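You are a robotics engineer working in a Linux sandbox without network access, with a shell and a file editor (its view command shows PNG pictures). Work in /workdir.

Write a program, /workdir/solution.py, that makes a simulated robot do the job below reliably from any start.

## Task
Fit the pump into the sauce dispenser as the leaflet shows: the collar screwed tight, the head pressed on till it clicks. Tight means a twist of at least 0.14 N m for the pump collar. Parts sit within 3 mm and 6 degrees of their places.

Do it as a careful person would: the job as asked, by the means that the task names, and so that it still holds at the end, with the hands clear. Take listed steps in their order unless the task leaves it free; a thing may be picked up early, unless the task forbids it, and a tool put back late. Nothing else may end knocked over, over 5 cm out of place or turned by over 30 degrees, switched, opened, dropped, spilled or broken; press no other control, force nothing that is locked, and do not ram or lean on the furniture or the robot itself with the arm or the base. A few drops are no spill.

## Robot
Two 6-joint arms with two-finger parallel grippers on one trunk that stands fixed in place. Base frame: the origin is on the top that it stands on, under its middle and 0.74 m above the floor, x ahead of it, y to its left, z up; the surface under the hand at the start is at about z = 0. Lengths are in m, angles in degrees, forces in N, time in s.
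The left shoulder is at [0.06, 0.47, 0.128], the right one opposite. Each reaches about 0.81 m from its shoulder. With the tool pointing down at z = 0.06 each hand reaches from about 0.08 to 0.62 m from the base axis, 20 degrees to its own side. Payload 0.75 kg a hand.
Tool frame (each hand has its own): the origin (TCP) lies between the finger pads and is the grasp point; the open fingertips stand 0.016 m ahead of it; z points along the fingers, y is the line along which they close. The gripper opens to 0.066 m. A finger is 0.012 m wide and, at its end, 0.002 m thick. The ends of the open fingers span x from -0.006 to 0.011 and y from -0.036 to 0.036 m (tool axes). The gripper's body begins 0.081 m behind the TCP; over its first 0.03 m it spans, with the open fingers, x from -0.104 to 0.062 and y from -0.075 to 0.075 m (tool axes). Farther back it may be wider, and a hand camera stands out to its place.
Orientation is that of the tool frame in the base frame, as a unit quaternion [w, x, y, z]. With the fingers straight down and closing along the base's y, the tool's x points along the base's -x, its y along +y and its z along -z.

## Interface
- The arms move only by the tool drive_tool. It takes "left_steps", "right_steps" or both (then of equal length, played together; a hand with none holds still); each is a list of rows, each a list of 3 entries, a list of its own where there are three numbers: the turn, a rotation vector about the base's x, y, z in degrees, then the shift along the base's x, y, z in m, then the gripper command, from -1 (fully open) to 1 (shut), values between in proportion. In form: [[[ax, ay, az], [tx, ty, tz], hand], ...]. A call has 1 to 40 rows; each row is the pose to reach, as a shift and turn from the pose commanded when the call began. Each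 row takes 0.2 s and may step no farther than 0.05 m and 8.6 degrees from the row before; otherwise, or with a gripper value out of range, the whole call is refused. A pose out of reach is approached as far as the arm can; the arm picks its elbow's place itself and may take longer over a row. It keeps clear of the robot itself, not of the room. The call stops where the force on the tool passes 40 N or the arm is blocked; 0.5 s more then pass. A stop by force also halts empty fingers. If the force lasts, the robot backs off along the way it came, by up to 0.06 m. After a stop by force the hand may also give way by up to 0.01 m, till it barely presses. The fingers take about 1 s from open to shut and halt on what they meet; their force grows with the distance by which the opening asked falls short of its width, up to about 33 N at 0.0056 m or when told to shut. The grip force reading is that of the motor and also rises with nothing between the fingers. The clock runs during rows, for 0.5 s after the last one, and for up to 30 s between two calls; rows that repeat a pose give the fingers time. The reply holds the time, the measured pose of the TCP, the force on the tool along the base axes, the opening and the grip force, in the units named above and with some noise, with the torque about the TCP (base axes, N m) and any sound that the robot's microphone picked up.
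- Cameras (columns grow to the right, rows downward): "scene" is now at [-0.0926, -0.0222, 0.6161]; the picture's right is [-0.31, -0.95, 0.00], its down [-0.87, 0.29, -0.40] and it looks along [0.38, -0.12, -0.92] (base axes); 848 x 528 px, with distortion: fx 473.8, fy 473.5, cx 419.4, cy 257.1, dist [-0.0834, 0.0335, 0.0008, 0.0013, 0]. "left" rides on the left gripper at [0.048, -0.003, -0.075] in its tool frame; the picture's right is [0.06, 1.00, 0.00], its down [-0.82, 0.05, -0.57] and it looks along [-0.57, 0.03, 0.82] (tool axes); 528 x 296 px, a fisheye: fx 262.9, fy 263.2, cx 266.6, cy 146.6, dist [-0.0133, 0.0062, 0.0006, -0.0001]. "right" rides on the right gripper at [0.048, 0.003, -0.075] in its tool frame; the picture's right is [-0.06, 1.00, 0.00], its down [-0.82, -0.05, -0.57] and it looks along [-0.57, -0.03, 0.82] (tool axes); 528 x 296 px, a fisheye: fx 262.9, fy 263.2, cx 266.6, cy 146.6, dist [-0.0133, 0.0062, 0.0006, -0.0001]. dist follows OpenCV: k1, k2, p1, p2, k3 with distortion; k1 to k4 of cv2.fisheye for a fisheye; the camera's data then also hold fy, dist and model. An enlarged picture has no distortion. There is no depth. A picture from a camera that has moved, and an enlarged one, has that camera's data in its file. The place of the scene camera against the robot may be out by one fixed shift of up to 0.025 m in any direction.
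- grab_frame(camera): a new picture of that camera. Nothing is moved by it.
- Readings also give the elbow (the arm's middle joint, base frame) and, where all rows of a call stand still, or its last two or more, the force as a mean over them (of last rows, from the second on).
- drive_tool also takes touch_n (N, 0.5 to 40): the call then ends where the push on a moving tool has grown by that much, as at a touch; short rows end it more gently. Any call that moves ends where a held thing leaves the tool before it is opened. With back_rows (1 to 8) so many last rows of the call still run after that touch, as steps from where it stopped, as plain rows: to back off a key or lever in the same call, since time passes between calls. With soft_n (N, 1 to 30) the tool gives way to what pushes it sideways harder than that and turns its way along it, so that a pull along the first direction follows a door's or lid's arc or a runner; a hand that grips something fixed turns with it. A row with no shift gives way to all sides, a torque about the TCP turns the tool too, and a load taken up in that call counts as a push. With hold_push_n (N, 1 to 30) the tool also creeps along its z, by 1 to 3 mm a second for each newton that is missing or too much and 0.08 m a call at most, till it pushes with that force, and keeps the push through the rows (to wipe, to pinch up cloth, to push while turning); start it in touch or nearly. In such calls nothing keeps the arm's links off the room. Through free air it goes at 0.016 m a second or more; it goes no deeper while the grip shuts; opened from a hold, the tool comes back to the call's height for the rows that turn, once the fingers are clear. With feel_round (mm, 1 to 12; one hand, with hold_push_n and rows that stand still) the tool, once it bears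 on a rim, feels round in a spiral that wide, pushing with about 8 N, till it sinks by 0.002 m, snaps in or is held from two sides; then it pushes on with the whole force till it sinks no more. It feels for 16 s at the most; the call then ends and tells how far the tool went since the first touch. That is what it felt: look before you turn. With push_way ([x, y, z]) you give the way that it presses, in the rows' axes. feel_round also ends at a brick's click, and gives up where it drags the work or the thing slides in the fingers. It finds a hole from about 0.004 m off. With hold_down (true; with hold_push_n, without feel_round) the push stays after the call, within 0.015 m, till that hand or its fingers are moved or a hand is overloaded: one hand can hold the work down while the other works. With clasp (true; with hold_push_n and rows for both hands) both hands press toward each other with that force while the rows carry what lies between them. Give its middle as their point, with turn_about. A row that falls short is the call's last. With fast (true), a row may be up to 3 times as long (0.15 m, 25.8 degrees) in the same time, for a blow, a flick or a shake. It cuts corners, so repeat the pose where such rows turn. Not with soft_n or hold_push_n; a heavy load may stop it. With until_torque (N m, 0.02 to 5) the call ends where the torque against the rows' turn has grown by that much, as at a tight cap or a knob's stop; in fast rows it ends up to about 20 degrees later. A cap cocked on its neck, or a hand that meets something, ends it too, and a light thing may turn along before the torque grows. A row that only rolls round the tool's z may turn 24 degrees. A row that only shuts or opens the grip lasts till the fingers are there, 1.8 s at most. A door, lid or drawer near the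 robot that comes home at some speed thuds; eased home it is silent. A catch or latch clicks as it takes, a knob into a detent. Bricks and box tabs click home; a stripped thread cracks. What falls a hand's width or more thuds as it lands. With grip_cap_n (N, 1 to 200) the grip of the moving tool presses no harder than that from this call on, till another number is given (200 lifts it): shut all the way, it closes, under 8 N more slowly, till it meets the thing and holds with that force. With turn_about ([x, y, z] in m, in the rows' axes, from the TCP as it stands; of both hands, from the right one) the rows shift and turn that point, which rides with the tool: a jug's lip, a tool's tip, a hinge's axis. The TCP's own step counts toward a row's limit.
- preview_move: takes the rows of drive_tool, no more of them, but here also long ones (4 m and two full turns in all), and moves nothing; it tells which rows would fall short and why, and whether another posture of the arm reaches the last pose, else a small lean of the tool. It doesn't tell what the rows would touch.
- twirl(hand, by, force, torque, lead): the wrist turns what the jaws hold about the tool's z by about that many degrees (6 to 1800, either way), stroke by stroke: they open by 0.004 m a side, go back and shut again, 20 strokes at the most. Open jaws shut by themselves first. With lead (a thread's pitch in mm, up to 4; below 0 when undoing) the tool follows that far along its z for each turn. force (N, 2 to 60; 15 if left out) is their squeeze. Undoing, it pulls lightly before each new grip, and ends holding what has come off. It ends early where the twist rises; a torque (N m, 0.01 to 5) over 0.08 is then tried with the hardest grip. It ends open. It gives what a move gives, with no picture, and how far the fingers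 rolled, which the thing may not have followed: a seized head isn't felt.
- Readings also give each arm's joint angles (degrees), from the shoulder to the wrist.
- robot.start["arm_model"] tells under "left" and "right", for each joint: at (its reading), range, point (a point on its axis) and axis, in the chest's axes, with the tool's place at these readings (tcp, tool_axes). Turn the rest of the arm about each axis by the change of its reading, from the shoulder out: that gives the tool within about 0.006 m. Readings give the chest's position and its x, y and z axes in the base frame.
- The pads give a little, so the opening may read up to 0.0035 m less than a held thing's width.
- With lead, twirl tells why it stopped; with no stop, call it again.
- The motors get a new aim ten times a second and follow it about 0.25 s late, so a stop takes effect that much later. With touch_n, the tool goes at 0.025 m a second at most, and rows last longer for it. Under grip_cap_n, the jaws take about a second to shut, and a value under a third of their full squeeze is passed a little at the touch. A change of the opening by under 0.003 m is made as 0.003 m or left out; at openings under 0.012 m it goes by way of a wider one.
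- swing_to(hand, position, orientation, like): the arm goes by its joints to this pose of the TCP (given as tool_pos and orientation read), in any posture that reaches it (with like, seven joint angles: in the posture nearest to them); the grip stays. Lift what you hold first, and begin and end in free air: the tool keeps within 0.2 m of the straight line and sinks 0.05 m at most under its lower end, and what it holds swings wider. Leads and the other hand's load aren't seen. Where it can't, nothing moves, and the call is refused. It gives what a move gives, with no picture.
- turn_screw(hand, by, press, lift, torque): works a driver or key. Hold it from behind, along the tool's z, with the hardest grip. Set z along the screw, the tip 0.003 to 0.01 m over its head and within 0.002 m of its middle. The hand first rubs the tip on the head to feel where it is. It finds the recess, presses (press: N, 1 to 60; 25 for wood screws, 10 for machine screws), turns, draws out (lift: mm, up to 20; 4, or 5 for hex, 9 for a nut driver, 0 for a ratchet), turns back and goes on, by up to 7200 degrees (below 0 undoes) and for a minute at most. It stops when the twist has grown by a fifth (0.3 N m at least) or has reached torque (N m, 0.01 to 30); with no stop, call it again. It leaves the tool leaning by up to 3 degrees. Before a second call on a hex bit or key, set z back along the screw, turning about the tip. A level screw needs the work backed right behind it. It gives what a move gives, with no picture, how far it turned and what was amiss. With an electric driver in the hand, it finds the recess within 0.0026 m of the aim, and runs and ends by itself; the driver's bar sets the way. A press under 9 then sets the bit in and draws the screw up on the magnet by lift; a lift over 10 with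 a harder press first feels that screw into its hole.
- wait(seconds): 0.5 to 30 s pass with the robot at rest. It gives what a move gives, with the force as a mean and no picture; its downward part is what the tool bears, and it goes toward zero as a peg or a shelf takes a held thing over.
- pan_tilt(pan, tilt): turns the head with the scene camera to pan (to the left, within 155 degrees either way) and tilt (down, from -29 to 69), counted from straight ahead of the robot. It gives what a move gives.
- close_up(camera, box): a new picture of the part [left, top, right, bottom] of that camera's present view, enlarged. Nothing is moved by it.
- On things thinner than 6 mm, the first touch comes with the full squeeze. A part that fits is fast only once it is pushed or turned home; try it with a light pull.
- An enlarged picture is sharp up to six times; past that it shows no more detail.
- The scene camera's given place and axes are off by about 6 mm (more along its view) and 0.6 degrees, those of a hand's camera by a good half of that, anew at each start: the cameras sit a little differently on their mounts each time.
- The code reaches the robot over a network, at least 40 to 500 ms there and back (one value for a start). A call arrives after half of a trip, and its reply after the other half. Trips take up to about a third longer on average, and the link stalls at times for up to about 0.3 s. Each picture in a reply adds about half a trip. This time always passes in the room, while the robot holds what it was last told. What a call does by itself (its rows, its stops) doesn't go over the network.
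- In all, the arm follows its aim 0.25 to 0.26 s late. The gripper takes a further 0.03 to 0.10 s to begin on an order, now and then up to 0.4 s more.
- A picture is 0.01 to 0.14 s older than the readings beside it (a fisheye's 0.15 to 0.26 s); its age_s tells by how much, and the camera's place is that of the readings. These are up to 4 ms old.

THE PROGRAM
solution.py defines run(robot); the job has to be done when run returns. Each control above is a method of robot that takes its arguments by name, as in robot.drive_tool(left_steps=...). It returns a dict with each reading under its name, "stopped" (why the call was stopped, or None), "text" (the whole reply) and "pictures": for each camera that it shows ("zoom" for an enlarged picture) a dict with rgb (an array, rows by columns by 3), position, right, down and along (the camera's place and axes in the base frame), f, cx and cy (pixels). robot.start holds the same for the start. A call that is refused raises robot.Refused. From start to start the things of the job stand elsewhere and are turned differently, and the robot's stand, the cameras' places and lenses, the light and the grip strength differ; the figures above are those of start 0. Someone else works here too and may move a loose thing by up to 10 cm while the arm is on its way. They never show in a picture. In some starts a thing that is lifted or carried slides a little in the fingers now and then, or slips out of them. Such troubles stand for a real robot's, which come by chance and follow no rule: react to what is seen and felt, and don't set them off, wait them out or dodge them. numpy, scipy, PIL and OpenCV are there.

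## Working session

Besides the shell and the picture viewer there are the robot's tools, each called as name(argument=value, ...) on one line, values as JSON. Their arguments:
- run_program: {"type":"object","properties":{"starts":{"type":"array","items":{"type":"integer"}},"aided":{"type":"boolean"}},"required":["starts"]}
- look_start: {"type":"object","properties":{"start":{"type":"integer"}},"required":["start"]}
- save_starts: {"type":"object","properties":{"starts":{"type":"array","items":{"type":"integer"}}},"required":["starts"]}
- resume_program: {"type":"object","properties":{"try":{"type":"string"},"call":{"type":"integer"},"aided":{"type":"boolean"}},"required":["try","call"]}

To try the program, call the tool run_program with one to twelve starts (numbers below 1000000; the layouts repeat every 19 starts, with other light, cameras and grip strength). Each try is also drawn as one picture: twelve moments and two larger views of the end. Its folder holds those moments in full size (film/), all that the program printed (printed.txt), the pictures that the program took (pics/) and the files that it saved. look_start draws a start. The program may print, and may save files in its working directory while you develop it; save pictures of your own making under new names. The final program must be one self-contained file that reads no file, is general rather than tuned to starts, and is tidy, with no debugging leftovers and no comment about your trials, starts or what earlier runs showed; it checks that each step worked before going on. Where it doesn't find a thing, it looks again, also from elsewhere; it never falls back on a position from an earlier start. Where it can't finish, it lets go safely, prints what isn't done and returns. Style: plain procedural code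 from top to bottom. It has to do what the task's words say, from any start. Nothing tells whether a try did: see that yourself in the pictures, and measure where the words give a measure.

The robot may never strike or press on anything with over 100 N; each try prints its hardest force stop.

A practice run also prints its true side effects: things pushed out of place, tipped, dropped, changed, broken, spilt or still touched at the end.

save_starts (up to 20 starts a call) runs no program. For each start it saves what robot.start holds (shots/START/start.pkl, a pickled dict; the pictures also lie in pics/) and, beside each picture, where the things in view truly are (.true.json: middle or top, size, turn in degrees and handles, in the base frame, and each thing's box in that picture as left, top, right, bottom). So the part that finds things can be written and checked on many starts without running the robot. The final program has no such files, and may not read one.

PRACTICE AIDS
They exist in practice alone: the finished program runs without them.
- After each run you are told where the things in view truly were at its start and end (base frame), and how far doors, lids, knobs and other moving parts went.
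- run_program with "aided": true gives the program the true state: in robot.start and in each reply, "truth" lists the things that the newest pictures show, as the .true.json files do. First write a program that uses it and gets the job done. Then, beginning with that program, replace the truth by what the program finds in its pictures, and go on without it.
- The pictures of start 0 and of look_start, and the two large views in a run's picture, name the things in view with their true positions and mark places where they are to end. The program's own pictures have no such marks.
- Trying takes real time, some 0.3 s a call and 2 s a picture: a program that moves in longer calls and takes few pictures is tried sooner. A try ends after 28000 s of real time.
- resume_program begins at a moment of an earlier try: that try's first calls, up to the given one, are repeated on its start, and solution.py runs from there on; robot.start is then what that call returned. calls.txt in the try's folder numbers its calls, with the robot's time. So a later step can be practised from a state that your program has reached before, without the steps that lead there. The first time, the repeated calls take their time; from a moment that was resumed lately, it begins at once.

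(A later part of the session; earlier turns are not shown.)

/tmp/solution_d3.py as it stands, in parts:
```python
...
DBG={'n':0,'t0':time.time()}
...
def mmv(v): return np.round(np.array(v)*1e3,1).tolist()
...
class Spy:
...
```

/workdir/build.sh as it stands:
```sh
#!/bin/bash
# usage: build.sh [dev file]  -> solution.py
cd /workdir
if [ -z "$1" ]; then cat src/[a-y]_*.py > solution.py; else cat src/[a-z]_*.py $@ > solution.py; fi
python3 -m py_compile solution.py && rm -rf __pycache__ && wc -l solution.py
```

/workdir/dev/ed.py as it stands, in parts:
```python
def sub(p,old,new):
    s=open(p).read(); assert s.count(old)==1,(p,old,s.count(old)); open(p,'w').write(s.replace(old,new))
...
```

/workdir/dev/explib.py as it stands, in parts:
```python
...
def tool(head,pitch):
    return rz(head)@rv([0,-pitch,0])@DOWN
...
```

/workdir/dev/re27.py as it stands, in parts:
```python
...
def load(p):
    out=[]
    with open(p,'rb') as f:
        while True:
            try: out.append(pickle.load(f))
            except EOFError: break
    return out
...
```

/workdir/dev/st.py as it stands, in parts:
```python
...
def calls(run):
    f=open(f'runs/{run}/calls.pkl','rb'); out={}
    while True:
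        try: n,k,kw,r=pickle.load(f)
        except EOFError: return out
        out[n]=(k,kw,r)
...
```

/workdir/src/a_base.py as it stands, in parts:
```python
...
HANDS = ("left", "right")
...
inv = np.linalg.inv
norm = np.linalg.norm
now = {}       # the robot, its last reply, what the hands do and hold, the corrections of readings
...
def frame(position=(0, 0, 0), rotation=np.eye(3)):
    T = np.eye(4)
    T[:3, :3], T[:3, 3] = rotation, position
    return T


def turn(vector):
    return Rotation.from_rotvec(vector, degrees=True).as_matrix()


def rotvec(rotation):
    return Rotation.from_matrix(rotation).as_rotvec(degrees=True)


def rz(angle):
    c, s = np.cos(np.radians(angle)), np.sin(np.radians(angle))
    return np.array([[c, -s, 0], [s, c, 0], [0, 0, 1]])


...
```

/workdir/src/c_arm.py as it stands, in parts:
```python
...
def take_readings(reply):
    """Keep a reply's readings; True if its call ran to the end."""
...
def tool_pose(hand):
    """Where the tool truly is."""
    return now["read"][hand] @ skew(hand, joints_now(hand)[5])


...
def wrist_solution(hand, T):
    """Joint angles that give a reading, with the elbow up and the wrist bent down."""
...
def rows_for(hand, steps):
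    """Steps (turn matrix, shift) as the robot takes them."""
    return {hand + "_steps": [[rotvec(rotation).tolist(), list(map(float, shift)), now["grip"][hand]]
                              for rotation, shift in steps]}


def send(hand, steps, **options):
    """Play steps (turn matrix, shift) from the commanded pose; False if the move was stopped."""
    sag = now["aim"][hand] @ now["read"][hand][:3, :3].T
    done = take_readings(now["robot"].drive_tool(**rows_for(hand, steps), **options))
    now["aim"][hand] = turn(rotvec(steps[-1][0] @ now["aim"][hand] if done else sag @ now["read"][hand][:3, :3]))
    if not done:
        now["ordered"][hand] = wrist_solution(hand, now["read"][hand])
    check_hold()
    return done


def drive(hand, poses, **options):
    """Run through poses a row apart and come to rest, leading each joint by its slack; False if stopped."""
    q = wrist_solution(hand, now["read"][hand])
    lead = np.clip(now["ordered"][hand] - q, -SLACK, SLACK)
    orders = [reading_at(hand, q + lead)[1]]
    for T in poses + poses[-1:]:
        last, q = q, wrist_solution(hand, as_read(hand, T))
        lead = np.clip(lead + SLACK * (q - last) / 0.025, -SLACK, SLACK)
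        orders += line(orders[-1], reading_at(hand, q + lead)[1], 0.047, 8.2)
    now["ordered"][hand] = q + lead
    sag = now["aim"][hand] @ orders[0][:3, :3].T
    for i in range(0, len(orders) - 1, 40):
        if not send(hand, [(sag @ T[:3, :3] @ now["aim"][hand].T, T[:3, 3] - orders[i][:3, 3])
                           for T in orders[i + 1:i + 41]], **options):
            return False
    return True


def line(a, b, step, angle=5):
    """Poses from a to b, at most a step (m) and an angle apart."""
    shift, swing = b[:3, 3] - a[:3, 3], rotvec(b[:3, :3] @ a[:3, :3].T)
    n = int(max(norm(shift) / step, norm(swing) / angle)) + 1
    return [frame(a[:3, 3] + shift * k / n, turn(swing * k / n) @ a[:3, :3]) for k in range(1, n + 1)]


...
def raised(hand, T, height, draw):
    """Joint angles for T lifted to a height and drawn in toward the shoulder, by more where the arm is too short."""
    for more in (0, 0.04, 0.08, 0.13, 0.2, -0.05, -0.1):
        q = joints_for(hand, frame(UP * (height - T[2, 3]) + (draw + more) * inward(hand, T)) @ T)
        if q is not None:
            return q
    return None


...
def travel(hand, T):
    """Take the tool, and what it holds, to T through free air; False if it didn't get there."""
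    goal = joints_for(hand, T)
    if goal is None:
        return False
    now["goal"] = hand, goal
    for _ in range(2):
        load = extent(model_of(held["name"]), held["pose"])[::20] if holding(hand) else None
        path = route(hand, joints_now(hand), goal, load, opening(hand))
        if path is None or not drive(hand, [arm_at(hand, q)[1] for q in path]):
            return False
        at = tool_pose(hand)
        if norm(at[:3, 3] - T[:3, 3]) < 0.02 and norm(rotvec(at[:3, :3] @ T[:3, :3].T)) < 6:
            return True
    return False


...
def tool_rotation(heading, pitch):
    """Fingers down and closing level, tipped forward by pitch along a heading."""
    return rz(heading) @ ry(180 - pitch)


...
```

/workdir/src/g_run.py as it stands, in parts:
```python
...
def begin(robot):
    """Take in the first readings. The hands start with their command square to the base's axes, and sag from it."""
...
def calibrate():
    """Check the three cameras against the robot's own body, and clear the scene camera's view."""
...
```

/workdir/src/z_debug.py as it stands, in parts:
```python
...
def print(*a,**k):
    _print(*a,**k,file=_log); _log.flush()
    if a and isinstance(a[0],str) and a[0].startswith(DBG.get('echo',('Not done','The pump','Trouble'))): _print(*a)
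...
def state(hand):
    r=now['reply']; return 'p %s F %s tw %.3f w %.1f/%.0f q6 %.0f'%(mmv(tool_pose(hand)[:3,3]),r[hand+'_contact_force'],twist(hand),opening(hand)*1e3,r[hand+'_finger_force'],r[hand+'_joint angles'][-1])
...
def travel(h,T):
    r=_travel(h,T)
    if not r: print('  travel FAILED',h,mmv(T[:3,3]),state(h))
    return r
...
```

```bash
cd /workdir; grep -E "^>|best_grip|Trouble|  call" runs/058_start203/log.txt | cut -c1-170 | head -50
```

```text
> fit_part ['barrel'] call 7 t=10 real=17
> bring ['barrel'] call 16 t=10 real=42
> take ['barrel'] call 16 t=10 real=42
  < best_grip ['barrel'] ('right', 24, [69.0, 11.0, 101.0, 4.0, 44.0, -8.0])
> check_hand ['right'] call 17 t=10 real=44
> sink ['barrel', 315] call 47 t=68 real=140
> let_go ['right', 'barrel'] call 57 t=85 real=178
> inspect ['barrel', True] call 60 t=93 real=188
> fit_part ['spring'] call 62 t=93 real=194
> bring ['spring'] call 71 t=100 real=216
> take ['spring'] call 71 t=100 real=216
  < best_grip ['spring'] ('left', 32, [-56.0, 5.0, 124.0, 42.0, 36.0, -79.0])
> check_hand ['left'] call 72 t=100 real=219
> sink ['spring', 45] call 110 t=166 real=318
> let_go ['left', 'spring'] call 114 t=174 real=333
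> inspect ['spring', True] call 117 t=181 real=343
> fit_part ['plunger'] call 121 t=190 real=358
> bring ['plunger'] call 129 t=197 real=379
> take ['plunger'] call 129 t=197 real=379
  < best_grip ['plunger'] ('left', 32, [-54.0, 10.0, 114.0, 31.0, 32.0, -53.0])
> check_hand ['left'] call 130 t=197 real=382
> sink ['plunger', 75] call 165 t=256 real=466
> let_go ['left', 'plunger'] call 170 t=265 real=485
> inspect ['plunger', True] call 173 t=273 real=494
> fit_part ['collar'] call 175 t=273 real=502
> bring ['collar'] call 182 t=281 real=521
> take ['collar'] call 182 t=281 real=521
  < best_grip ['collar'] ('right', 32, [25.0, 50.0, 56.0, 35.0, 72.0, -89.0])
> check_hand ['right'] call 183 t=281 real=523
Trouble: the collar is not where it was.
> back_off [] call 186 t=294 real=531
> fit_part ['collar'] call 191 t=302 real=540
> bring ['collar'] call 198 t=306 real=557
> take ['collar'] call 198 t=306 real=557
  < best_grip ['collar'] ('right', 24, [26.0, 43.0, 66.0, 12.0, 49.0, -25.0])
> check_hand ['right'] call 199 t=306 real=559
> sink ['collar', 345] call 249 t=390 real=702
> let_go ['right', 'collar'] call 253 t=398 real=720
> inspect ['collar', True] call 256 t=405 real=732
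> screw_collar [] call 258 t=405 real=740
> check_hand ['right'] call 264 t=413 real=755
  call 318 drive_tool stopped in row 16 (right hand): the torque grew by the amount asked; the commanded pose is now the measured one {'stopped in row 16 (right hand)': '
> fit_head [] call 336 t=602 real=1119
> find_label [] call 342 t=612 real=1138
> bring ['head'] call 346 t=622 real=1153
> take ['head'] call 346 t=622 real=1153
  < best_grip ['head'] ('right', 24, [27.0, 6.0, 130.0, -8.0, 68.0, 164.0])
> check_hand ['right'] call 347 t=622 real=1155
> press ['right', np.float64(0.018152540409399034)] call 382 t=690 real=1298
  call 391 drive_tool None {'heard': 'snap'}
```

```bash
cd /workdir; cat > solution.py <<'EOF'
def run(robot):
    print("\n".join(l for l in robot.start["text"].split("\n") if not l.startswith(("left", "chest", "head"))))
EOF
```

```text
(no output)
```

resume_program(try="054_start203", call=168)

```text
start 203: the program ran to its end; ended at 265 s after 0 calls; force stops 0; side effects: none; picture: runs/059_start203/film.png
truly, at the start (base frame, m): sauce dispenser middle [0.396, -0.06, 0.06], turned -170.0 degrees; pump barrel middle [0.223, -0.021, 0.056], turned -135.0 degrees; pump spring middle [0.347, 0.191, 0.046], turned -68.0 degrees; pump plunger middle [0.369, 0.136, 0.055], turned -68.0 degrees; pump collar middle [0.533, -0.12, 0.019], turned 170.0 degrees; pump head middle [0.245, -0.405, 0.012], turned -56.0 degrees; pump parts block middle [0.347, 0.191, 0.018], turned -68.0 degrees; pump leaflet middle [0.577, 0.265, 0.133], turned -91.0 degrees
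truly, at the end (base frame, m): sauce dispenser middle [0.396, -0.06, 0.06], turned -170.0 degrees; pump barrel middle [0.396, -0.059, 0.084], turned -170.0 degrees; pump spring middle [0.397, -0.059, 0.096], turned -118.0 degrees; pump plunger middle [0.396, -0.059, 0.145], turned -110.0 degrees; pump collar middle [0.533, -0.12, 0.019], turned 170.0 degrees; pump head middle [0.245, -0.405, 0.012], turned -56.0 degrees; pump parts block middle [0.347, 0.192, 0.018], turned -68.0 degrees; pump leaflet middle [0.577, 0.265, 0.133], turned -91.0 degrees
time: 264.9
right_tool_pos: [0.5386, -0.1401, 0.0435]
right_orientation: [-0.16, 0.756, -0.589, -0.238]
right_contact_force: [12.9, 5.6, -1.8]
right_ft_torque: [-0.08, 0.0, 0.08]
right_gripper_width: 0.0654
right_finger_force: 0.1
right_joint angles: [23.8, 49.8, 0.0, 52.8, 34.1, 76.4, -88.4]
right_elbow: [0.3049, -0.362, 0.2761]
right joints allow a turn about the tool's z of: [260.0, -80.0]
```

resume_program(try="054_start203", call=177)

```text
start 203: the program ran to its end; ended at 276 s after 0 calls; force stops 0; side effects: none; picture: runs/060_start203/film.png
truly, at the start (base frame, m): sauce dispenser middle [0.396, -0.06, 0.06], turned -170.0 degrees; pump barrel middle [0.223, -0.021, 0.056], turned -135.0 degrees; pump spring middle [0.347, 0.191, 0.046], turned -68.0 degrees; pump plunger middle [0.369, 0.136, 0.055], turned -68.0 degrees; pump collar middle [0.533, -0.12, 0.019], turned 170.0 degrees; pump head middle [0.245, -0.405, 0.012], turned -56.0 degrees; pump parts block middle [0.347, 0.191, 0.018], turned -68.0 degrees; pump leaflet middle [0.577, 0.265, 0.133], turned -91.0 degrees
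truly, at the end (base frame, m): sauce dispenser middle [0.396, -0.06, 0.06], turned -170.0 degrees; pump barrel middle [0.396, -0.059, 0.084], turned -170.0 degrees; pump plunger middle [0.396, -0.059, 0.145], turned -110.0 degrees; pump collar middle [0.533, -0.12, 0.019], turned 170.0 degrees; pump head middle [0.245, -0.405, 0.012], turned -56.0 degrees; pump parts block middle [0.347, 0.192, 0.018], turned -68.0 degrees; pump leaflet middle [0.577, 0.265, 0.133], turned -91.0 degrees
time: 276.3
right_tool_pos: [0.5362, -0.1248, 0.0331]
right_orientation: [-0.166, 0.756, -0.587, -0.236]
right_contact_force: [-8.7, -3.6, -2.6]
right_ft_torque: [0.19, -0.25, -0.19]
right_gripper_width: 0.0654
right_finger_force: 0.1
right_joint angles: [25.3, 51.1, 0.0, 52.4, 34.5, 74.3, -88.2]
right_elbow: [0.3049, -0.354, 0.2701]
right joints allow a turn about the tool's z of: [260.0, -80.0]
```

```bash
cd /workdir; cp bak/solution_053.py solution.py
```

```text
(no output)
```

```bash
cd /workdir; cat > solution.py <<'EOF'
def run(robot):
    print("\n".join(l for l in robot.start["text"].split("\n") if not l.startswith(("left", "chest", "head"))))
EOF
```

```text
(no output)
```

resume_program(try="054_start203", call=184)

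```text
start 203: the program ran to its end; ended at 287 s after 0 calls; force stops 0; side effects: sp collar is still touched; picture: runs/061_start203/film.png
truly, at the start (base frame, m): sauce dispenser middle [0.396, -0.06, 0.06], turned -170.0 degrees; pump barrel middle [0.223, -0.021, 0.056], turned -135.0 degrees; pump spring middle [0.347, 0.191, 0.046], turned -68.0 degrees; pump plunger middle [0.369, 0.136, 0.055], turned -68.0 degrees; pump collar middle [0.533, -0.12, 0.019], turned 170.0 degrees; pump head middle [0.245, -0.405, 0.012], turned -56.0 degrees; pump parts block middle [0.347, 0.191, 0.018], turned -68.0 degrees; pump leaflet middle [0.577, 0.265, 0.133], turned -91.0 degrees
truly, at the end (base frame, m): sauce dispenser middle [0.396, -0.06, 0.06], turned -170.0 degrees; pump barrel middle [0.396, -0.059, 0.084], turned -170.0 degrees; pump plunger middle [0.396, -0.059, 0.145], turned -110.0 degrees; pump collar middle [0.509, -0.138, 0.255], turned 166.0 degrees; pump head middle [0.245, -0.405, 0.012], turned -56.0 degrees; pump parts block middle [0.347, 0.192, 0.018], turned -68.0 degrees; pump leaflet middle [0.577, 0.265, 0.133], turned -91.0 degrees
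time: 286.7
right_tool_pos: [0.5097, -0.146, 0.2632]
right_orientation: [-0.176, 0.759, -0.585, -0.225]
right_contact_force: [-6.3, -2.2, -1.3]
right_ft_torque: [0.04, -0.25, -0.17]
right_gripper_width: 0.0517
right_finger_force: 31.9
right_joint angles: [24.6, 47.0, 0.0, 14.7, 34.4, 108.1, -66.3]
right_elbow: [0.2969, -0.362, 0.2891]
right hand out of reach, approached as far as the arm can: row 5 (row 5: the arm is stretched; short by 0.006 m and 0.0 degrees)
right joints allow a turn about the tool's z of: [240.0, -110.0]
```

resume_program(try="054_start203", call=185)

```text
start 203: the program ran to its end; ended at 291 s after 0 calls; force stops 0; side effects: sp collar is still touched; picture: runs/062_start203/film.png
truly, at the start (base frame, m): sauce dispenser middle [0.396, -0.06, 0.06], turned -170.0 degrees; pump barrel middle [0.223, -0.021, 0.056], turned -135.0 degrees; pump spring middle [0.347, 0.191, 0.046], turned -68.0 degrees; pump plunger middle [0.369, 0.136, 0.055], turned -68.0 degrees; pump collar middle [0.533, -0.12, 0.019], turned 170.0 degrees; pump head middle [0.245, -0.405, 0.012], turned -56.0 degrees; pump parts block middle [0.347, 0.191, 0.018], turned -68.0 degrees; pump leaflet middle [0.577, 0.265, 0.133], turned -91.0 degrees
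truly, at the end (base frame, m): sauce dispenser middle [0.396, -0.06, 0.06], turned -170.0 degrees; pump barrel middle [0.396, -0.059, 0.084], turned -170.0 degrees; pump plunger middle [0.396, -0.059, 0.145], turned -110.0 degrees; pump collar middle [0.36, -0.09, 0.211], turned 105.0 degrees; pump head middle [0.245, -0.405, 0.012], turned -56.0 degrees; pump parts block middle [0.347, 0.192, 0.018], turned -68.0 degrees; pump leaflet middle [0.577, 0.265, 0.133], turned -91.0 degrees
time: 290.4
right_tool_pos: [0.3582, -0.0971, 0.217]
right_orientation: [0.248, -0.326, 0.907, 0.098]
right_contact_force: [8.1, 10.5, 2.4]
right_ft_torque: [-0.21, 0.25, -0.04]
right_gripper_width: 0.0517
right_finger_force: 32.5
right_joint angles: [54.1, 3.8, 0.0, 92.9, -8.1, 53.4, 17.6]
right_elbow: [0.1059, -0.406, 0.4231]
right joints allow a turn about the tool's z of: [150.0, -190.0]
```

```bash
cd /workdir; cp bak/solution_053.py solution.py; python3 - <<'EOF'
import json,glob,numpy as np
for f in sorted(glob.glob('runs/054_start203/pics/*_zoom.json')):
    n=int(f.split('/')[-1][:3])
    if 190<n<285:
        d=json.load(open(f)); print(n,d['position'],d['right'],d['along'],round(d['f']))
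EOF
```

```text
191 [-0.0928, -0.0001, 0.6135] [-0.0015, -1.0, 0.0] [0.3632, -0.0005, -0.9317] 2148
192 [-0.0928, -0.0001, 0.6135] [-0.0015, -1.0, 0.0] [0.3632, -0.0005, -0.9317] 2148
193 [-0.0928, -0.0001, 0.6135] [-0.0015, -1.0, 0.0] [0.3632, -0.0005, -0.9317] 2160
197 [0.5607, -0.2348, 0.1003] [-0.9758, -0.2048, 0.0763] [-0.2183, 0.9017, -0.3732] 560
205 [0.5598, -0.2173, 0.0853] [-0.9779, -0.2014, 0.0559] [-0.2078, 0.9078, -0.3644] 681
213 [0.5551, -0.2039, 0.0664] [-0.9759, -0.2096, 0.0616] [-0.2173, 0.9036, -0.3691] 589
217 [0.5558, -0.2034, 0.1108] [-0.9769, -0.2051, 0.0605] [-0.2126, 0.902, -0.3757] 478
220 [0.2966, -0.1454, 0.2563] [-0.5991, 0.7994, 0.0442] [0.7199, 0.5621, -0.4072] 340
234 [0.333, -0.1137, 0.2501] [-0.5884, 0.8061, 0.0618] [0.7183, 0.5564, -0.4176] 423
242 [0.331, -0.1126, 0.2024] [-0.5891, 0.8074, 0.0326] [0.7335, 0.5512, -0.3975] 269
249 [0.3334, -0.1126, 0.2199] [-0.5834, 0.8112, 0.0397] [0.7176, 0.5377, -0.4426] 306
257 [0.3321, -0.1166, 0.2115] [-0.5879, 0.803, 0.0978] [0.7108, 0.5706, -0.4113] 301
265 [0.33, -0.1134, 0.203] [-0.5858, 0.81, 0.0283] [0.7374, 0.5472, -0.396] 272
272 [0.3328, -0.1129, 0.2206] [-0.5825, 0.8119, 0.0405] [0.7247, 0.5413, -0.4264] 314
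279 [-0.0928, -0.0001, 0.6135] [-0.0015, -1.0, 0.0] [0.3632, -0.0005, -0.9317] 366
280 [-0.0928, -0.0001, 0.6135] [-0.0015, -1.0, 0.0] [0.3632, -0.0005, -0.9317] 1186
281 [-0.0928, -0.0001, 0.6135] [-0.0015, -1.0, 0.0] [0.3632, -0.0005, -0.9317] 1848
282 [-0.0928, -0.0001, 0.6135] [-0.0015, -1.0, 0.0] [0.3632, -0.0005, -0.9317] 2169
283 [-0.0928, -0.0001, 0.6135] [-0.0015, -1.0, 0.0] [0.3632, -0.0005, -0.9317] 2160
```

```bash
cd /workdir; cat > dev/re28.py <<'EOF'
import sys,glob,pickle,numpy as np,collections
def load(p):
    out=[]
    with open(p,'rb') as f:
        while True:
            try: out.append(pickle.load(f))
            except EOFError: break
    return out
keys=collections.Counter(); stops=collections.Counter()
import re
for p in sorted(glob.glob('runs/*/calls.pkl')):
    try: C=load(p)
    except Exception: continue
    last=None
    for n,k,kw,r in C:
        if k=='drive_tool':
            for a in r: keys[re.sub(r'\d+','N',a)]+=1
            if r.get('stopped'): stops[re.sub(r'[\d.]+','N',r['stopped'])[:150]]+=1
            for a in r:
                if 'reach' in a:
                    h=a.split()[0]; rows=kw[h+'_steps']
                    print(p.split('/')[1],n,len(rows),'dt %.1f'%(r['time']-last['time']),r[a][:130],'| ask',np.round(np.array(rows[-1][1])*1e3),'got',np.round((np.array(r[h+'_tool_pos'])-last[h+'_tool_pos'])*1e3),r.get('stopped'))
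        if 'time' in r: last=r
for k,v in keys.most_common(): print(v,k)
for k,v in stops.most_common(): print(v,k)
EOF
python3 dev/re28.py | cut -c1-300 | tail -70
```

```text
Traceback (most recent call last):
  File "/workdir/dev/re28.py", line 22, in <module>
    print(p.split('/')[1],n,len(rows),'dt %.1f'%(r['time']-last['time']),r[a][:130],'| ask',np.round(np.array(rows[-1][1])*1e3),'got',np.round((np.array(r[h+'_tool_pos'])-last[h+'_tool_pos'])*1e3),r.get('stopped'))
                                                           ~~~~^^^^^^^^
TypeError: 'NoneType' object is not subscriptable
```

```bash
cd /workdir; cat src/e_plan.py
```

```text
# ---------------------------------------------------------------- planning
# height: where the pads cross the part's axis; depth: how far along the tool that point lies; width: the
# part's width there; pitch: the tool's liked lean from the part's axis; steepest: the most lean with which
# the hand's camera sees the dispenser. Next come heights of the part's foot over the table: where it clears
# the dispenser, where it is centred by sight, where it is let go, and where it sits. stuck: how much higher,
# and tipped by how much, it may rest when it has not gone home.

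WAYS = {
    "barrel": dict(height=106, depth=9.5, width=32, pitch=23, steepest=48,
                   clear=136, centred=(84,), release=30, seat=28, stuck=[(22, 0), (42, 0)]),
    "spring": dict(height=30, depth=9, width=20, pitch=25, steepest=68,
                   clear=154, centred=(146,), release=123, seat=76, stuck=[(62, 0)]),
    "plunger": dict(height=39, depth=8, width=13, pitch=25, steepest=68,
                    clear=154, centred=(146,), release=119, seat=116, stuck=[(22, 0)]),
    "collar": dict(height=24, depth=5, width=53, pitch=25, steepest=58,
                   clear=191, centred=(183, 146, 134), release=118, seat=115, stuck=[(15, 0)]),
    "head": dict(height=13.5, depth=8, width=34, pitch=20, steepest=48,
                 clear=195, centred=(187, 179), release=164.5, seat=164.5, stuck=[(9, 15), (9, 30), (9, 45)]),
}
PITCHES = (0, 12, 24, 32, 39, 45, 55, 65)
THREAD, COLLAR_HOME = 3, 105.7   # mm: the collar's way in a turn, and the height of its foot when tight


def grasp_for(name, heading, pitch):
    """The tool's pose on a part, in the part's frame."""
    way, rotation = WAYS[name], tool_rotation(heading, pitch)
    pad = [0 if name == "collar" else 2.5, 0, way["depth"]]
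    return frame((UP * way["height"] - rotation @ pad) * MM, rotation)


def on_dispenser(height, yaw=0):
    """The pose of a part on the dispenser's axis, with its foot so many mm over the table."""
    return things["dispenser"] @ spin(yaw) @ rise(height * MM)


def shunned(hand, q):
    """A cost for postures near those in which the present step has met with trouble."""
    return 6 * sum(hand == other and np.abs(q - bad).max() < 30 for other, bad in now["troubles"])


def strain(hand, poses, around, width, margin=0.0):
    """How ill a run of tool poses suits the arm: 0 and up, infinite where it can't be done."""
    cost, last = 0, None
    for T in poses:
        q = joints_for(hand, T)
        if q is None or (last is not None and np.abs(q - last).max() > 70):
            return np.inf
        gap = clearance(hand, q, around, width) - margin
        if gap < 0.002:
            return np.inf
        cost = max(cost, (max(0, 0.03 - gap) / 0.012) ** 2 + (max(0, 55 - q[2]) / 15) ** 2
                   + (max(0, 32 - q[4]) / 9) ** 2 + (q[3] / 70) ** 2 + (q[5] / 130) ** 4 + shunned(hand, q))
        last = q
    return cost


def pick_poses(T):
    """For a grasp pose T: the tool's poses to look from, to grip at and to lift to."""
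    return [T @ rise(-0.055), T, rise(0.045) @ T]


def place_poses(name, hand, yaw, grasp):
    """The tool's poses to look from, far enough back to see the dispenser's top, to enter at and to let go at."""
    way = WAYS[name]
    entry = on_dispenser(way["clear"], yaw) @ grasp
    end = on_dispenser(way["release"], yaw) @ grasp
    eye, along, back = (entry @ now["mount"][hand])[:3, 3], entry[:3, 2], unit(entry[:3, 0] * [1, 1, 0])
    beyond = (things["dispenser"][:3, 3] - eye - along * (0.102 - eye[2]) / along[2]) @ back
    return [frame(max(0.045, beyond + 0.02) * back + 0.005 * UP) @ entry, entry, end]


def best_seat(name, hand, grasp, around):
    """The least strain with which the hand sets the part in, and the part's turn on the dispenser for it."""
    if angle_between(grasp[:3, 2], -UP) > WAYS[name]["steepest"]:
        return np.inf, 0
    return min((strain(hand, place_poses(name, hand, yaw, grasp), around, WAYS[name]["width"] * MM + 0.012), yaw)
               for yaw in ([0] if name == "head" else range(0, 360, 15)))


def best_grip(name, T):
    """The hand and the grasp for a part at T: one that serves to set it in if there is any, or else to move it."""
    around, found = obstacles(name), []
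    for hand, pitch in product(HANDS, PITCHES):
        lean = (abs(pitch - WAYS[name]["pitch"]) / 20) ** 2
        common = None if name == "head" else best_seat(name, hand, grasp_for(name, 0, pitch), around)[0]
        for heading in range(0, 360, 15):
            crowding = 24 * np.cos(np.radians(heading)) ** 6 * (name == "head")   # a finger next to the spout turns it
            if crowding > 4:
                continue
            grasp = grasp_for(name, heading, pitch)
            cost = lean + crowding + strain(hand, pick_poses(T @ grasp), around, OPEN)
            if cost < np.inf:
                seating = best_seat(name, hand, grasp, around)[0] if common is None else common
                found.append((cost + min(seating, 50), hand, grasp))
    need(found, f"neither hand can take the {name}")
    plans = [plan[1:] for plan in sorted(found, key=lambda plan: plan[0])[:30]]
    return next(((hand, grasp) for hand, grasp in plans if within_reach(hand, T @ grasp)), plans[0])


def free_places(hand, grasp):
    """Upright poses on the table round the dispenser at which the hand can leave a part, the best first."""
    around, found = obstacles(), []
    middle = things["dispenser"][:3, 3] if "dispenser" in things else [0.25, 0, 0]
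    for distance, direction in product((0.17, 0.23, 0.3), range(0, 360, 20)):
        place = middle + rz(direction) @ [distance, 0, 0]
        room = min(distance_to(shape, apply(back, [place + 0.02 * UP]) / MM)[0] for shape, back in around)
        for yaw in range(0, 360, 30) if room > 60 and -0.1 < place[0] < 0.5 and abs(place[1]) < 0.4 else ():
            T = frame(place, rz(yaw))
            cost = strain(hand, pick_poses(T @ grasp), around, OPEN) + 10 * distance + 10 * abs(place[1]) + 200 / room
            if cost < np.inf:
                found.append((cost, T))
    return [T for _, T in sorted(found, key=lambda place: place[0])]


def stroke_plans():
    """Ways to turn the collar, the best first, as (cost, hand, the tool's pitch, its first heading, the arc)."""
    around, found = obstacles(), []
    headings = np.arange(720, 0, -10)
    for hand, pitch in product(HANDS, (0, 8, 15, 22, 30, 40)):
        free = {}
        for heading in headings[:36]:
            T = things["dispenser"] @ fitted["collar"] @ grasp_for("collar", heading, pitch)
            q, over = joints_for(hand, T), joints_for(hand, rise(0.05) @ T)
            if q is not None and over is not None and over[2] > 32 and abs(q[5]) < 150 and 20 < q[4] < 119:
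                if clearance(hand, q, around, fingertips=False) > 0.015:
                    free[heading % 360] = shunned(hand, over)
        in_a_row = 0
        for heading in headings:
            in_a_row = (in_a_row + 1) * (heading % 360 in free)
            if in_a_row > 6:
                arc = 10 * (in_a_row - 1)
                cost = 600 / arc + pitch / 6 + (hand != now["hand"]) / 2 + free[(heading + arc) % 360]
                found.append((cost, hand, pitch, heading + arc, arc))
    return sorted(found)
```

```bash
cd /workdir; sed -i "s/if 'reach' in a:/if 'reach' in a and last:/" dev/re28.py; python3 dev/re28.py | cut -c1-300 | tail -70
```

```text
039_start2 122 4 dt 0.8 row 1 (row 1: joint 5 at its end (1 is at the shoulder); short by 0.004 m and 1.0 degrees) | ask [ 3. -6. 32.] got [ 0. -2. 10.] None
039_start2 123 2 dt 0.8 row 1 (row 1: joint 5 at its end (1 is at the shoulder); short by 0.004 m and 0.0 degrees) | ask [-0.  1.  4.] got [0. 0. 0.] None
039_start2 124 2 dt 0.8 row 1 (row 1: joint 5 at its end (1 is at the shoulder); short by 0.004 m and 1.0 degrees) | ask [-0.  1.  4.] got [ 0. -0.  1.] None
039_start2 125 2 dt 0.8 row 1 (row 1: joint 5 at its end (1 is at the shoulder); short by 0.004 m and 0.0 degrees) | ask [-0.  1.  4.] got [ 0. -0.  0.] None
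039_start2 126 2 dt 0.7 row 1 (row 1: joint 5 at its end (1 is at the shoulder); short by 0.004 m and 1.0 degrees) | ask [-0.  1.  4.] got [ 0. -0.  0.] None
039_start2 127 2 dt 0.8 row 1 (row 1: joint 5 at its end (1 is at the shoulder); short by 0.004 m and 1.0 degrees) | ask [-0.  1.  4.] got [0. 0. 0.] None
039_start3 125 5 dt 1.4 row 4 (row 4: joint 5 at its end (1 is at the shoulder); short by 0.013 m and 0.0 degrees) | ask [ 0.  3. 38.] got [-1. -1. 36.] None
039_start3 126 2 dt 0.9 row 1 (row 1: joint 5 at its end (1 is at the shoulder); short by 0.004 m and 1.0 degrees) | ask [-0.  1.  4.] got [0. 0. 0.] None
039_start3 127 2 dt 0.8 row 1 (row 1: joint 5 at its end (1 is at the shoulder); short by 0.004 m and 1.0 degrees) | ask [0. 1. 4.] got [-0. -0.  0.] None
039_start3 128 2 dt 0.8 row 1 (row 1: joint 5 at its end (1 is at the shoulder); short by 0.004 m and 0.0 degrees) | ask [1. 1. 4.] got [0. 0. 0.] None
039_start3 129 2 dt 0.8 row 1 (row 1: joint 5 at its end (1 is at the shoulder); short by 0.003 m and 0.0 degrees) | ask [1. 1. 4.] got [-1.  0. -0.] None
039_start3 130 2 dt 0.8 row 1 (row 1: joint 5 at its end (1 is at the shoulder); short by 0.004 m and 1.0 degrees) | ask [ 3. -0.  4.] got [-0.  0.  0.] None
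039_start3 267 4 dt 1.2 row 3 (row 3: joint 5 at its end (1 is at the shoulder); short by 0.007 m and 0.0 degrees) | ask [ 0.  0. 45.] got [ 2.  2. 37.] None
039_start3 269 2 dt 0.8 row 1 (row 1: joint 5 at its end (1 is at the shoulder); short by 0.004 m and 1.0 degrees) | ask [ 1.  2. -3.] got [-0. -0. -0.] None
039_start3 271 2 dt 0.8 row 1 (row 1: joint 5 at its end (1 is at the shoulder); short by 0.004 m and 1.0 degrees) | ask [1. 0. 1.] got [-0.  0.  0.] None
039_start3 576 4 dt 1.2 row 3 (row 3: the arm is stretched; short by 0.009 m and 0.0 degrees) | ask [-0. 14. 50.] got [-0.  9. 44.] None
039_start4 365 4 dt 2.4 row 3 (row 3: joint 5 at its end (1 is at the shoulder); short by 0.015 m and 0.0 degrees) | ask [ 1.  0. 40.] got [ 1.  1. 25.] None
039_start4 369 2 dt 1.0 row 1 (row 1: joint 5 at its end (1 is at the shoulder); short by 0.005 m and 0.0 degrees) | ask [2. 0. 0.] got [0. 0. 0.] None
039_start4 371 4 dt 0.9 row 1 (row 1: joint 5 at its end (1 is at the shoulder); short by 0.015 m and 0.0 degrees) | ask [-12. -10.  47.] got [ 0. -0.  0.] None
039_start4 373 2 dt 0.9 row 1 (row 1: joint 5 at its end (1 is at the shoulder); short by 0.006 m and 1.0 degrees) | ask [-2.  2.  4.] got [ 0. -0.  0.] None
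039_start4 375 2 dt 0.9 row 1 (row 1: joint 5 at its end (1 is at the shoulder); short by 0.006 m and 1.0 degrees) | ask [1. 1. 4.] got [-0. -0.  0.] None
039_start4 376 2 dt 0.9 row 1 (row 1: joint 5 at its end (1 is at the shoulder); short by 0.004 m and 0.0 degrees) | ask [1. 1. 4.] got [-0.  0.  0.] None
039_start6 132 4 dt 1.2 row 3 (row 3: the arm is stretched; short by 0.014 m and 0.0 degrees) | ask [ 1.  6. 45.] got [-1. -1. 33.] None
039_start9 305 4 dt 0.9 row 1 (row 1: joint 5 at its end (1 is at the shoulder); short by 0.005 m and 0.0 degrees) | ask [-3. -1. 37.] got [0. 2. 6.] None
039_start9 308 2 dt 0.8 row 1 (row 1: joint 5 at its end (1 is at the shoulder); short by 0.005 m and 0.0 degrees) | ask [-0.  0.  4.] got [0. 0. 0.] None
039_start9 310 2 dt 0.9 row 1 (row 1: joint 5 at its end (1 is at the shoulder); short by 0.006 m and 0.0 degrees) | ask [ 2. -0.  4.] got [ 0. -0.  0.] None
041_start4 178 5 dt 1.4 row 3 (row 3: the arm is stretched; short by 0.003 m and 0.0 degrees) | ask [-2. -3. 55.] got [ 0. -1. 25.] None
047_start7 508 2 dt 1.1 row 1 (row 1: the arm is stretched; short by 0.006 m and 1.0 degrees) | ask [ 3. -1.  2.] got [0. 0. 1.] None
048_start3 64 2 dt 0.8 row 1 (row 1: the arm is stretched; short by 0.015 m and 1.0 degrees) | ask [-1.  3. 13.] got [ 0.  0. -0.] None
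048_start7 177 4 dt 1.4 row 2 (row 2: the arm is stretched; short by 0.028 m and 1.0 degrees) | ask [ -9. -13.  40.] got [ 1.  3. -7.] None
048_start7 358 2 dt 1.1 row 1 (row 1: the arm is stretched; short by 0.007 m and 1.0 degrees) | ask [-3.  5.  3.] got [-0. -0.  2.] None
048_start7 377 2 dt 1.1 row 1 (row 1: the arm is stretched; short by 0.004 m and 0.0 degrees) | ask [ 2. -0.  1.] got [-0. -0.  0.] None
38439 stopped
38439 text
38439 time
38439 left_tool_pos
38439 left_orientation
38439 left_contact_force
38439 left_ft_torque
38439 left_gripper_width
38439 left_finger_force
38439 left_joint angles
38439 left_elbow
38439 right_tool_pos
38439 right_orientation
38439 right_contact_force
38439 right_ft_torque
38439 right_gripper_width
38439 right_finger_force
38439 right_joint angles
38439 right_elbow
38439 chest position
38439 chest axes
38439 head pan, tilt
21426 right joints allow a turn about the tool's z of
19840 truth
17013 left joints allow a turn about the tool's z of
5807 left_mean force
5807 right_mean force
1451 stops so far
126 heard
109 stopped in row N (right hand)
60 right hand out of reach, approached as far as the arm can
29 stopped in row N (left hand)
8 left hand out of reach, approached as far as the arm can
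86 stopped in row N (right hand): the torque grew by the amount asked; the commanded pose is now the measured one
27 stopped in row N (left hand): the torque grew by the amount asked; the commanded pose is now the measured one
20 stopped in row N (right hand): the force on the tool passed its limit at N N (the readings are from after the stop); the commanded pose is now the mea
3 stopped in row N (right hand): the force on the tool changed by as much as was asked; the commanded pose now lies on the row's line, as far along as t
2 stopped in row N (left hand): the held thing left the tool; the commanded pose is now the measured one
```

```bash
cd /workdir; cat > dev/re29.py <<'EOF'
import sys,glob,pickle,numpy as np
from scipy.spatial.transform import Rotation as R
np.set_printoptions(suppress=True,linewidth=220)
def load(p):
    out=[]
    with open(p,'rb') as f:
        while True:
            try: out.append(pickle.load(f))
            except EOFError: break
    return out
def rd(r,h):
    w,x,y,z=r[h+'_orientation']; return R.from_quat([x,y,z,w])
res={0:[],1:[],2:[]}
for p in sorted(sum([glob.glob('runs/%s*/calls.pkl'%a) for a in sys.argv[1:]],[])):
    C=load(p)
    for pol in (0,1):
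        aim={h:R.from_matrix(np.diag([-1,1,-1.])) for h in('left','right')}; last=None; had=set()
        for n,k,kw,r in C:
            if 'left_orientation' not in r: continue
            if k=='drive_tool':
                for h in aim:
                    if h+'_steps' in kw:
                        if r.get('stopped') and last is not None:
                            aim[h]=aim[h]*rd(last,h).inv()*rd(r,h) if pol==0 else rd(r,h); had.add(h)
                        else: aim[h]=R.from_rotvec(kw[h+'_steps'][-1][0],degrees=True)*aim[h]
            last=r
        for h in aim:
            e=(aim[h]*rd(last,h).inv()).as_rotvec(degrees=True)
            if h in had: res[pol].append(e)
            elif pol==0: res[2].append(e)
for k,v in res.items():
    v=np.array(v); print(k,len(v),v.mean(0).round(2),v.std(0).round(2),np.linalg.norm(v,axis=1).mean().round(2))
EOF
python3 dev/re29.py 048 049 051 052 058
```

```text
0 34 [-0.83 -0.61 -1.65] [0.61 0.45 0.51] 2.09
1 34 [-0.93 -0.6  -1.12] [0.67 0.49 0.39] 1.8
2 36 [ 0.09 -0.65  0.16] [0.29 0.4  0.27] 0.77
```

```bash
cd /workdir; cat dev/ed.py | head -20; python3 - <<'EOF'
from dev.ed import *
sub(C,'''def send(hand, steps, **options):
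    """Play steps (turn matrix, shift) from the commanded pose; False if the move was stopped."""
    sag = now["aim"][hand] @ now["read"][hand][:3, :3].T
    done = take_readings(now["robot"].drive_tool(**rows_for(hand, steps), **options))
    now["aim"][hand] = turn(rotvec(steps[-1][0] @ now["aim"][hand] if done else sag @ now["read"][hand][:3, :3]))
    if not done:
        now["ordered"][hand] = wrist_solution(hand, now["read"][hand])
''','''def cut_short():
    """Whether the last call has ended early, at a stop or at a row out of reach; its command stays with the tool."""
    return bool(now["reply"].get("stopped")) or "out of reach" in now["reply"]["text"]


def send(hand, steps, **options):
    """Play steps (turn matrix, shift) from the commanded pose; False if the move was stopped."""
    done = take_readings(now["robot"].drive_tool(**rows_for(hand, steps), **options))
    now["aim"][hand] = turn(rotvec(steps[-1][0] @ now["aim"][hand]))
    if cut_short():
        now["aim"][hand] = now["read"][hand][:3, :3]
        now["ordered"][hand] = wrist_solution(hand, now["read"][hand])
''')
sub(C,'''        if not send(hand, [(sag @ T[:3, :3] @ now["aim"][hand].T, T[:3, 3] - orders[i][:3, 3])
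                           for T in orders[i + 1:i + 41]], **options):
            return False
    return True
''','''        done = send(hand, [(sag @ T[:3, :3] @ now["aim"][hand].T, T[:3, 3] - orders[i][:3, 3])
                           for T in orders[i + 1:i + 41]], **options)
        if cut_short():
            break
    return done
''')
sub(C,'''        if q is not None:
            return q
    return None
''','''        if q is not None and q[2] > 40:
            return q
    return None
''')
sub(C,'''    now["goal"] = hand, goal
    for _ in range(2):''','''    now["goal"] = hand, goal
    for _ in range(3):''')
EOF
cat > dev/d7.py <<'EOF'
def run(robot):
    robot=Spy(robot); DBG['echo']=('',)
    begin(robot); calibrate()
    for hand in HANDS:
        T=tool_pose(hand)
        far=frame([0.5,0,0.05])@T
        end=frame(T[:3,3],rz(70)@T[:3,:3])
        r=drive(hand,line(T,far,0.04)+line(far,end,0.04))
        print('drive',r,cut_short(),state(hand),'aim-read',norm(rotvec(now['aim'][hand]@now['read'][hand][:3,:3].T)).round(1))
        for goal in (end,frame(T[:3,3],tool_rotation(-60,20)),T):
            n=robot.n; r=travel(hand,goal); at=tool_pose(hand)
            print('travel',r,robot.n-n,mmv(at[:3,3]-goal[:3,3]),rotvec(at[:3,:3]@goal[:3,:3].T).round(1),'aim-read',norm(rotvec(now['aim'][hand]@now['read'][hand][:3,:3].T)).round(1))
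EOF
./build.sh dev/d7.py
```

```text
def sub(p,old,new):
    s=open(p).read(); assert s.count(old)==1,(p,old,s.count(old)); open(p,'w').write(s.replace(old,new))
def between(p,a,b,new):
    s=open(p).read(); i=s.index(a); j=s.index(b,i) if b else len(s); open(p,'w').write(s[:i]+new+s[j:])
A,B,C,D,P,F,G,Z=['/workdir/src/'+n+'.py' for n in 'a_base b_vision c_arm d_search e_plan f_steps g_run z_debug'.split()]
1730 solution.py
```

run_program(starts=[203], aided=true)

```text
start 203: the program ran to its end; ended at 37 s after 15 calls; force stops 0; side effects: none; picture: runs/063_start203/film.png
truly, at the start (base frame, m): sauce dispenser middle [0.396, -0.06, 0.06], turned -170.0 degrees; pump barrel middle [0.223, -0.021, 0.056], turned -135.0 degrees; pump spring middle [0.347, 0.191, 0.046], turned -68.0 degrees; pump plunger middle [0.369, 0.136, 0.055], turned -68.0 degrees; pump collar middle [0.533, -0.12, 0.019], turned 170.0 degrees; pump head middle [0.245, -0.405, 0.012], turned -56.0 degrees; pump parts block middle [0.347, 0.191, 0.018], turned -68.0 degrees; pump leaflet middle [0.577, 0.265, 0.133], turned -91.0 degrees
truly, at the end (base frame, m): sauce dispenser middle [0.396, -0.06, 0.06], turned -170.0 degrees; pump barrel middle [0.223, -0.021, 0.056], turned -135.0 degrees; pump spring middle [0.347, 0.191, 0.046], turned -68.0 degrees; pump plunger middle [0.369, 0.136, 0.055], turned -68.0 degrees; pump collar middle [0.533, -0.12, 0.019], turned 170.0 degrees; pump head middle [0.245, -0.405, 0.012], turned -56.0 degrees; pump leaflet middle [0.577, 0.265, 0.133], turned -91.0 degrees; pump parts block middle [0.347, 0.191, 0.018], turned -68.0 degrees
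    m#1 left othe q 0.85 d [1.6, -0.2, -0.8] rot [0.1, 0.1, -0.1] t=0 (0.7s)
    m#2 right othe q 0.84 d [-2.6, 1.4, 3.3] rot [-0.0, 0.2, 0.0] t=4 (0.6s)
    m#3 scene othe q 0.88 d [17.8, -8.5, -5.0] rot [-0.0, -0.0, -0.0] t=10 (0.2s)
  call 8 drive_tool None {'left hand out of reach, approached as far as the arm can': 'row 5 (row 5: joint 5 at its end (1 is at the shoulder); short by 0.02 m and 0.0 degrees)'}
drive True True p [463.1, 470.4, 359.8] F [-16.9, 0.3, -15.4] tw 0.068 w 66.1/0 q6 0 aim-read 0.0
travel True 1 [0.1, -0.6, 2.8] [ 1.   0.2 -0.3] aim-read 1.3
travel True 1 [-1.0, 1.8, 0.1] [-1.7 -0.6  0.6] aim-read 1.0
travel True 1 [0.7, -2.4, -3.7] [ 0.7  0.3 -0.6] aim-read 0.8
  call 12 drive_tool None {'right hand out of reach, approached as far as the arm can': 'row 5 (row 5: joint 5 at its end (1 is at the shoulder); short by 0.026 m and 0.0 degrees)'}
drive True True p [459.4, -469.8, 362.6] F [-14.7, 0.9, -12.0] tw -0.044 w 66.1/0 q6 0 aim-read 0.0
travel True 1 [-1.7, 1.5, 1.7] [0.6 0.6 0.1] aim-read 1.3
travel True 1 [-1.0, -0.1, 0.6] [-1.4 -0.6  0.3] aim-read 1.0
travel True 1 [1.6, -0.4, -3.5] [ 0.7 -0.1 -0.5] aim-read 0.4
```

```bash
cd /workdir; cp bak/solution_053.py solution.py
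```

```text
(no output)
```

```bash
cd /workdir; cp -r src bak/src_8; ./build.sh dev/none.py
```

```text
1719 solution.py
```

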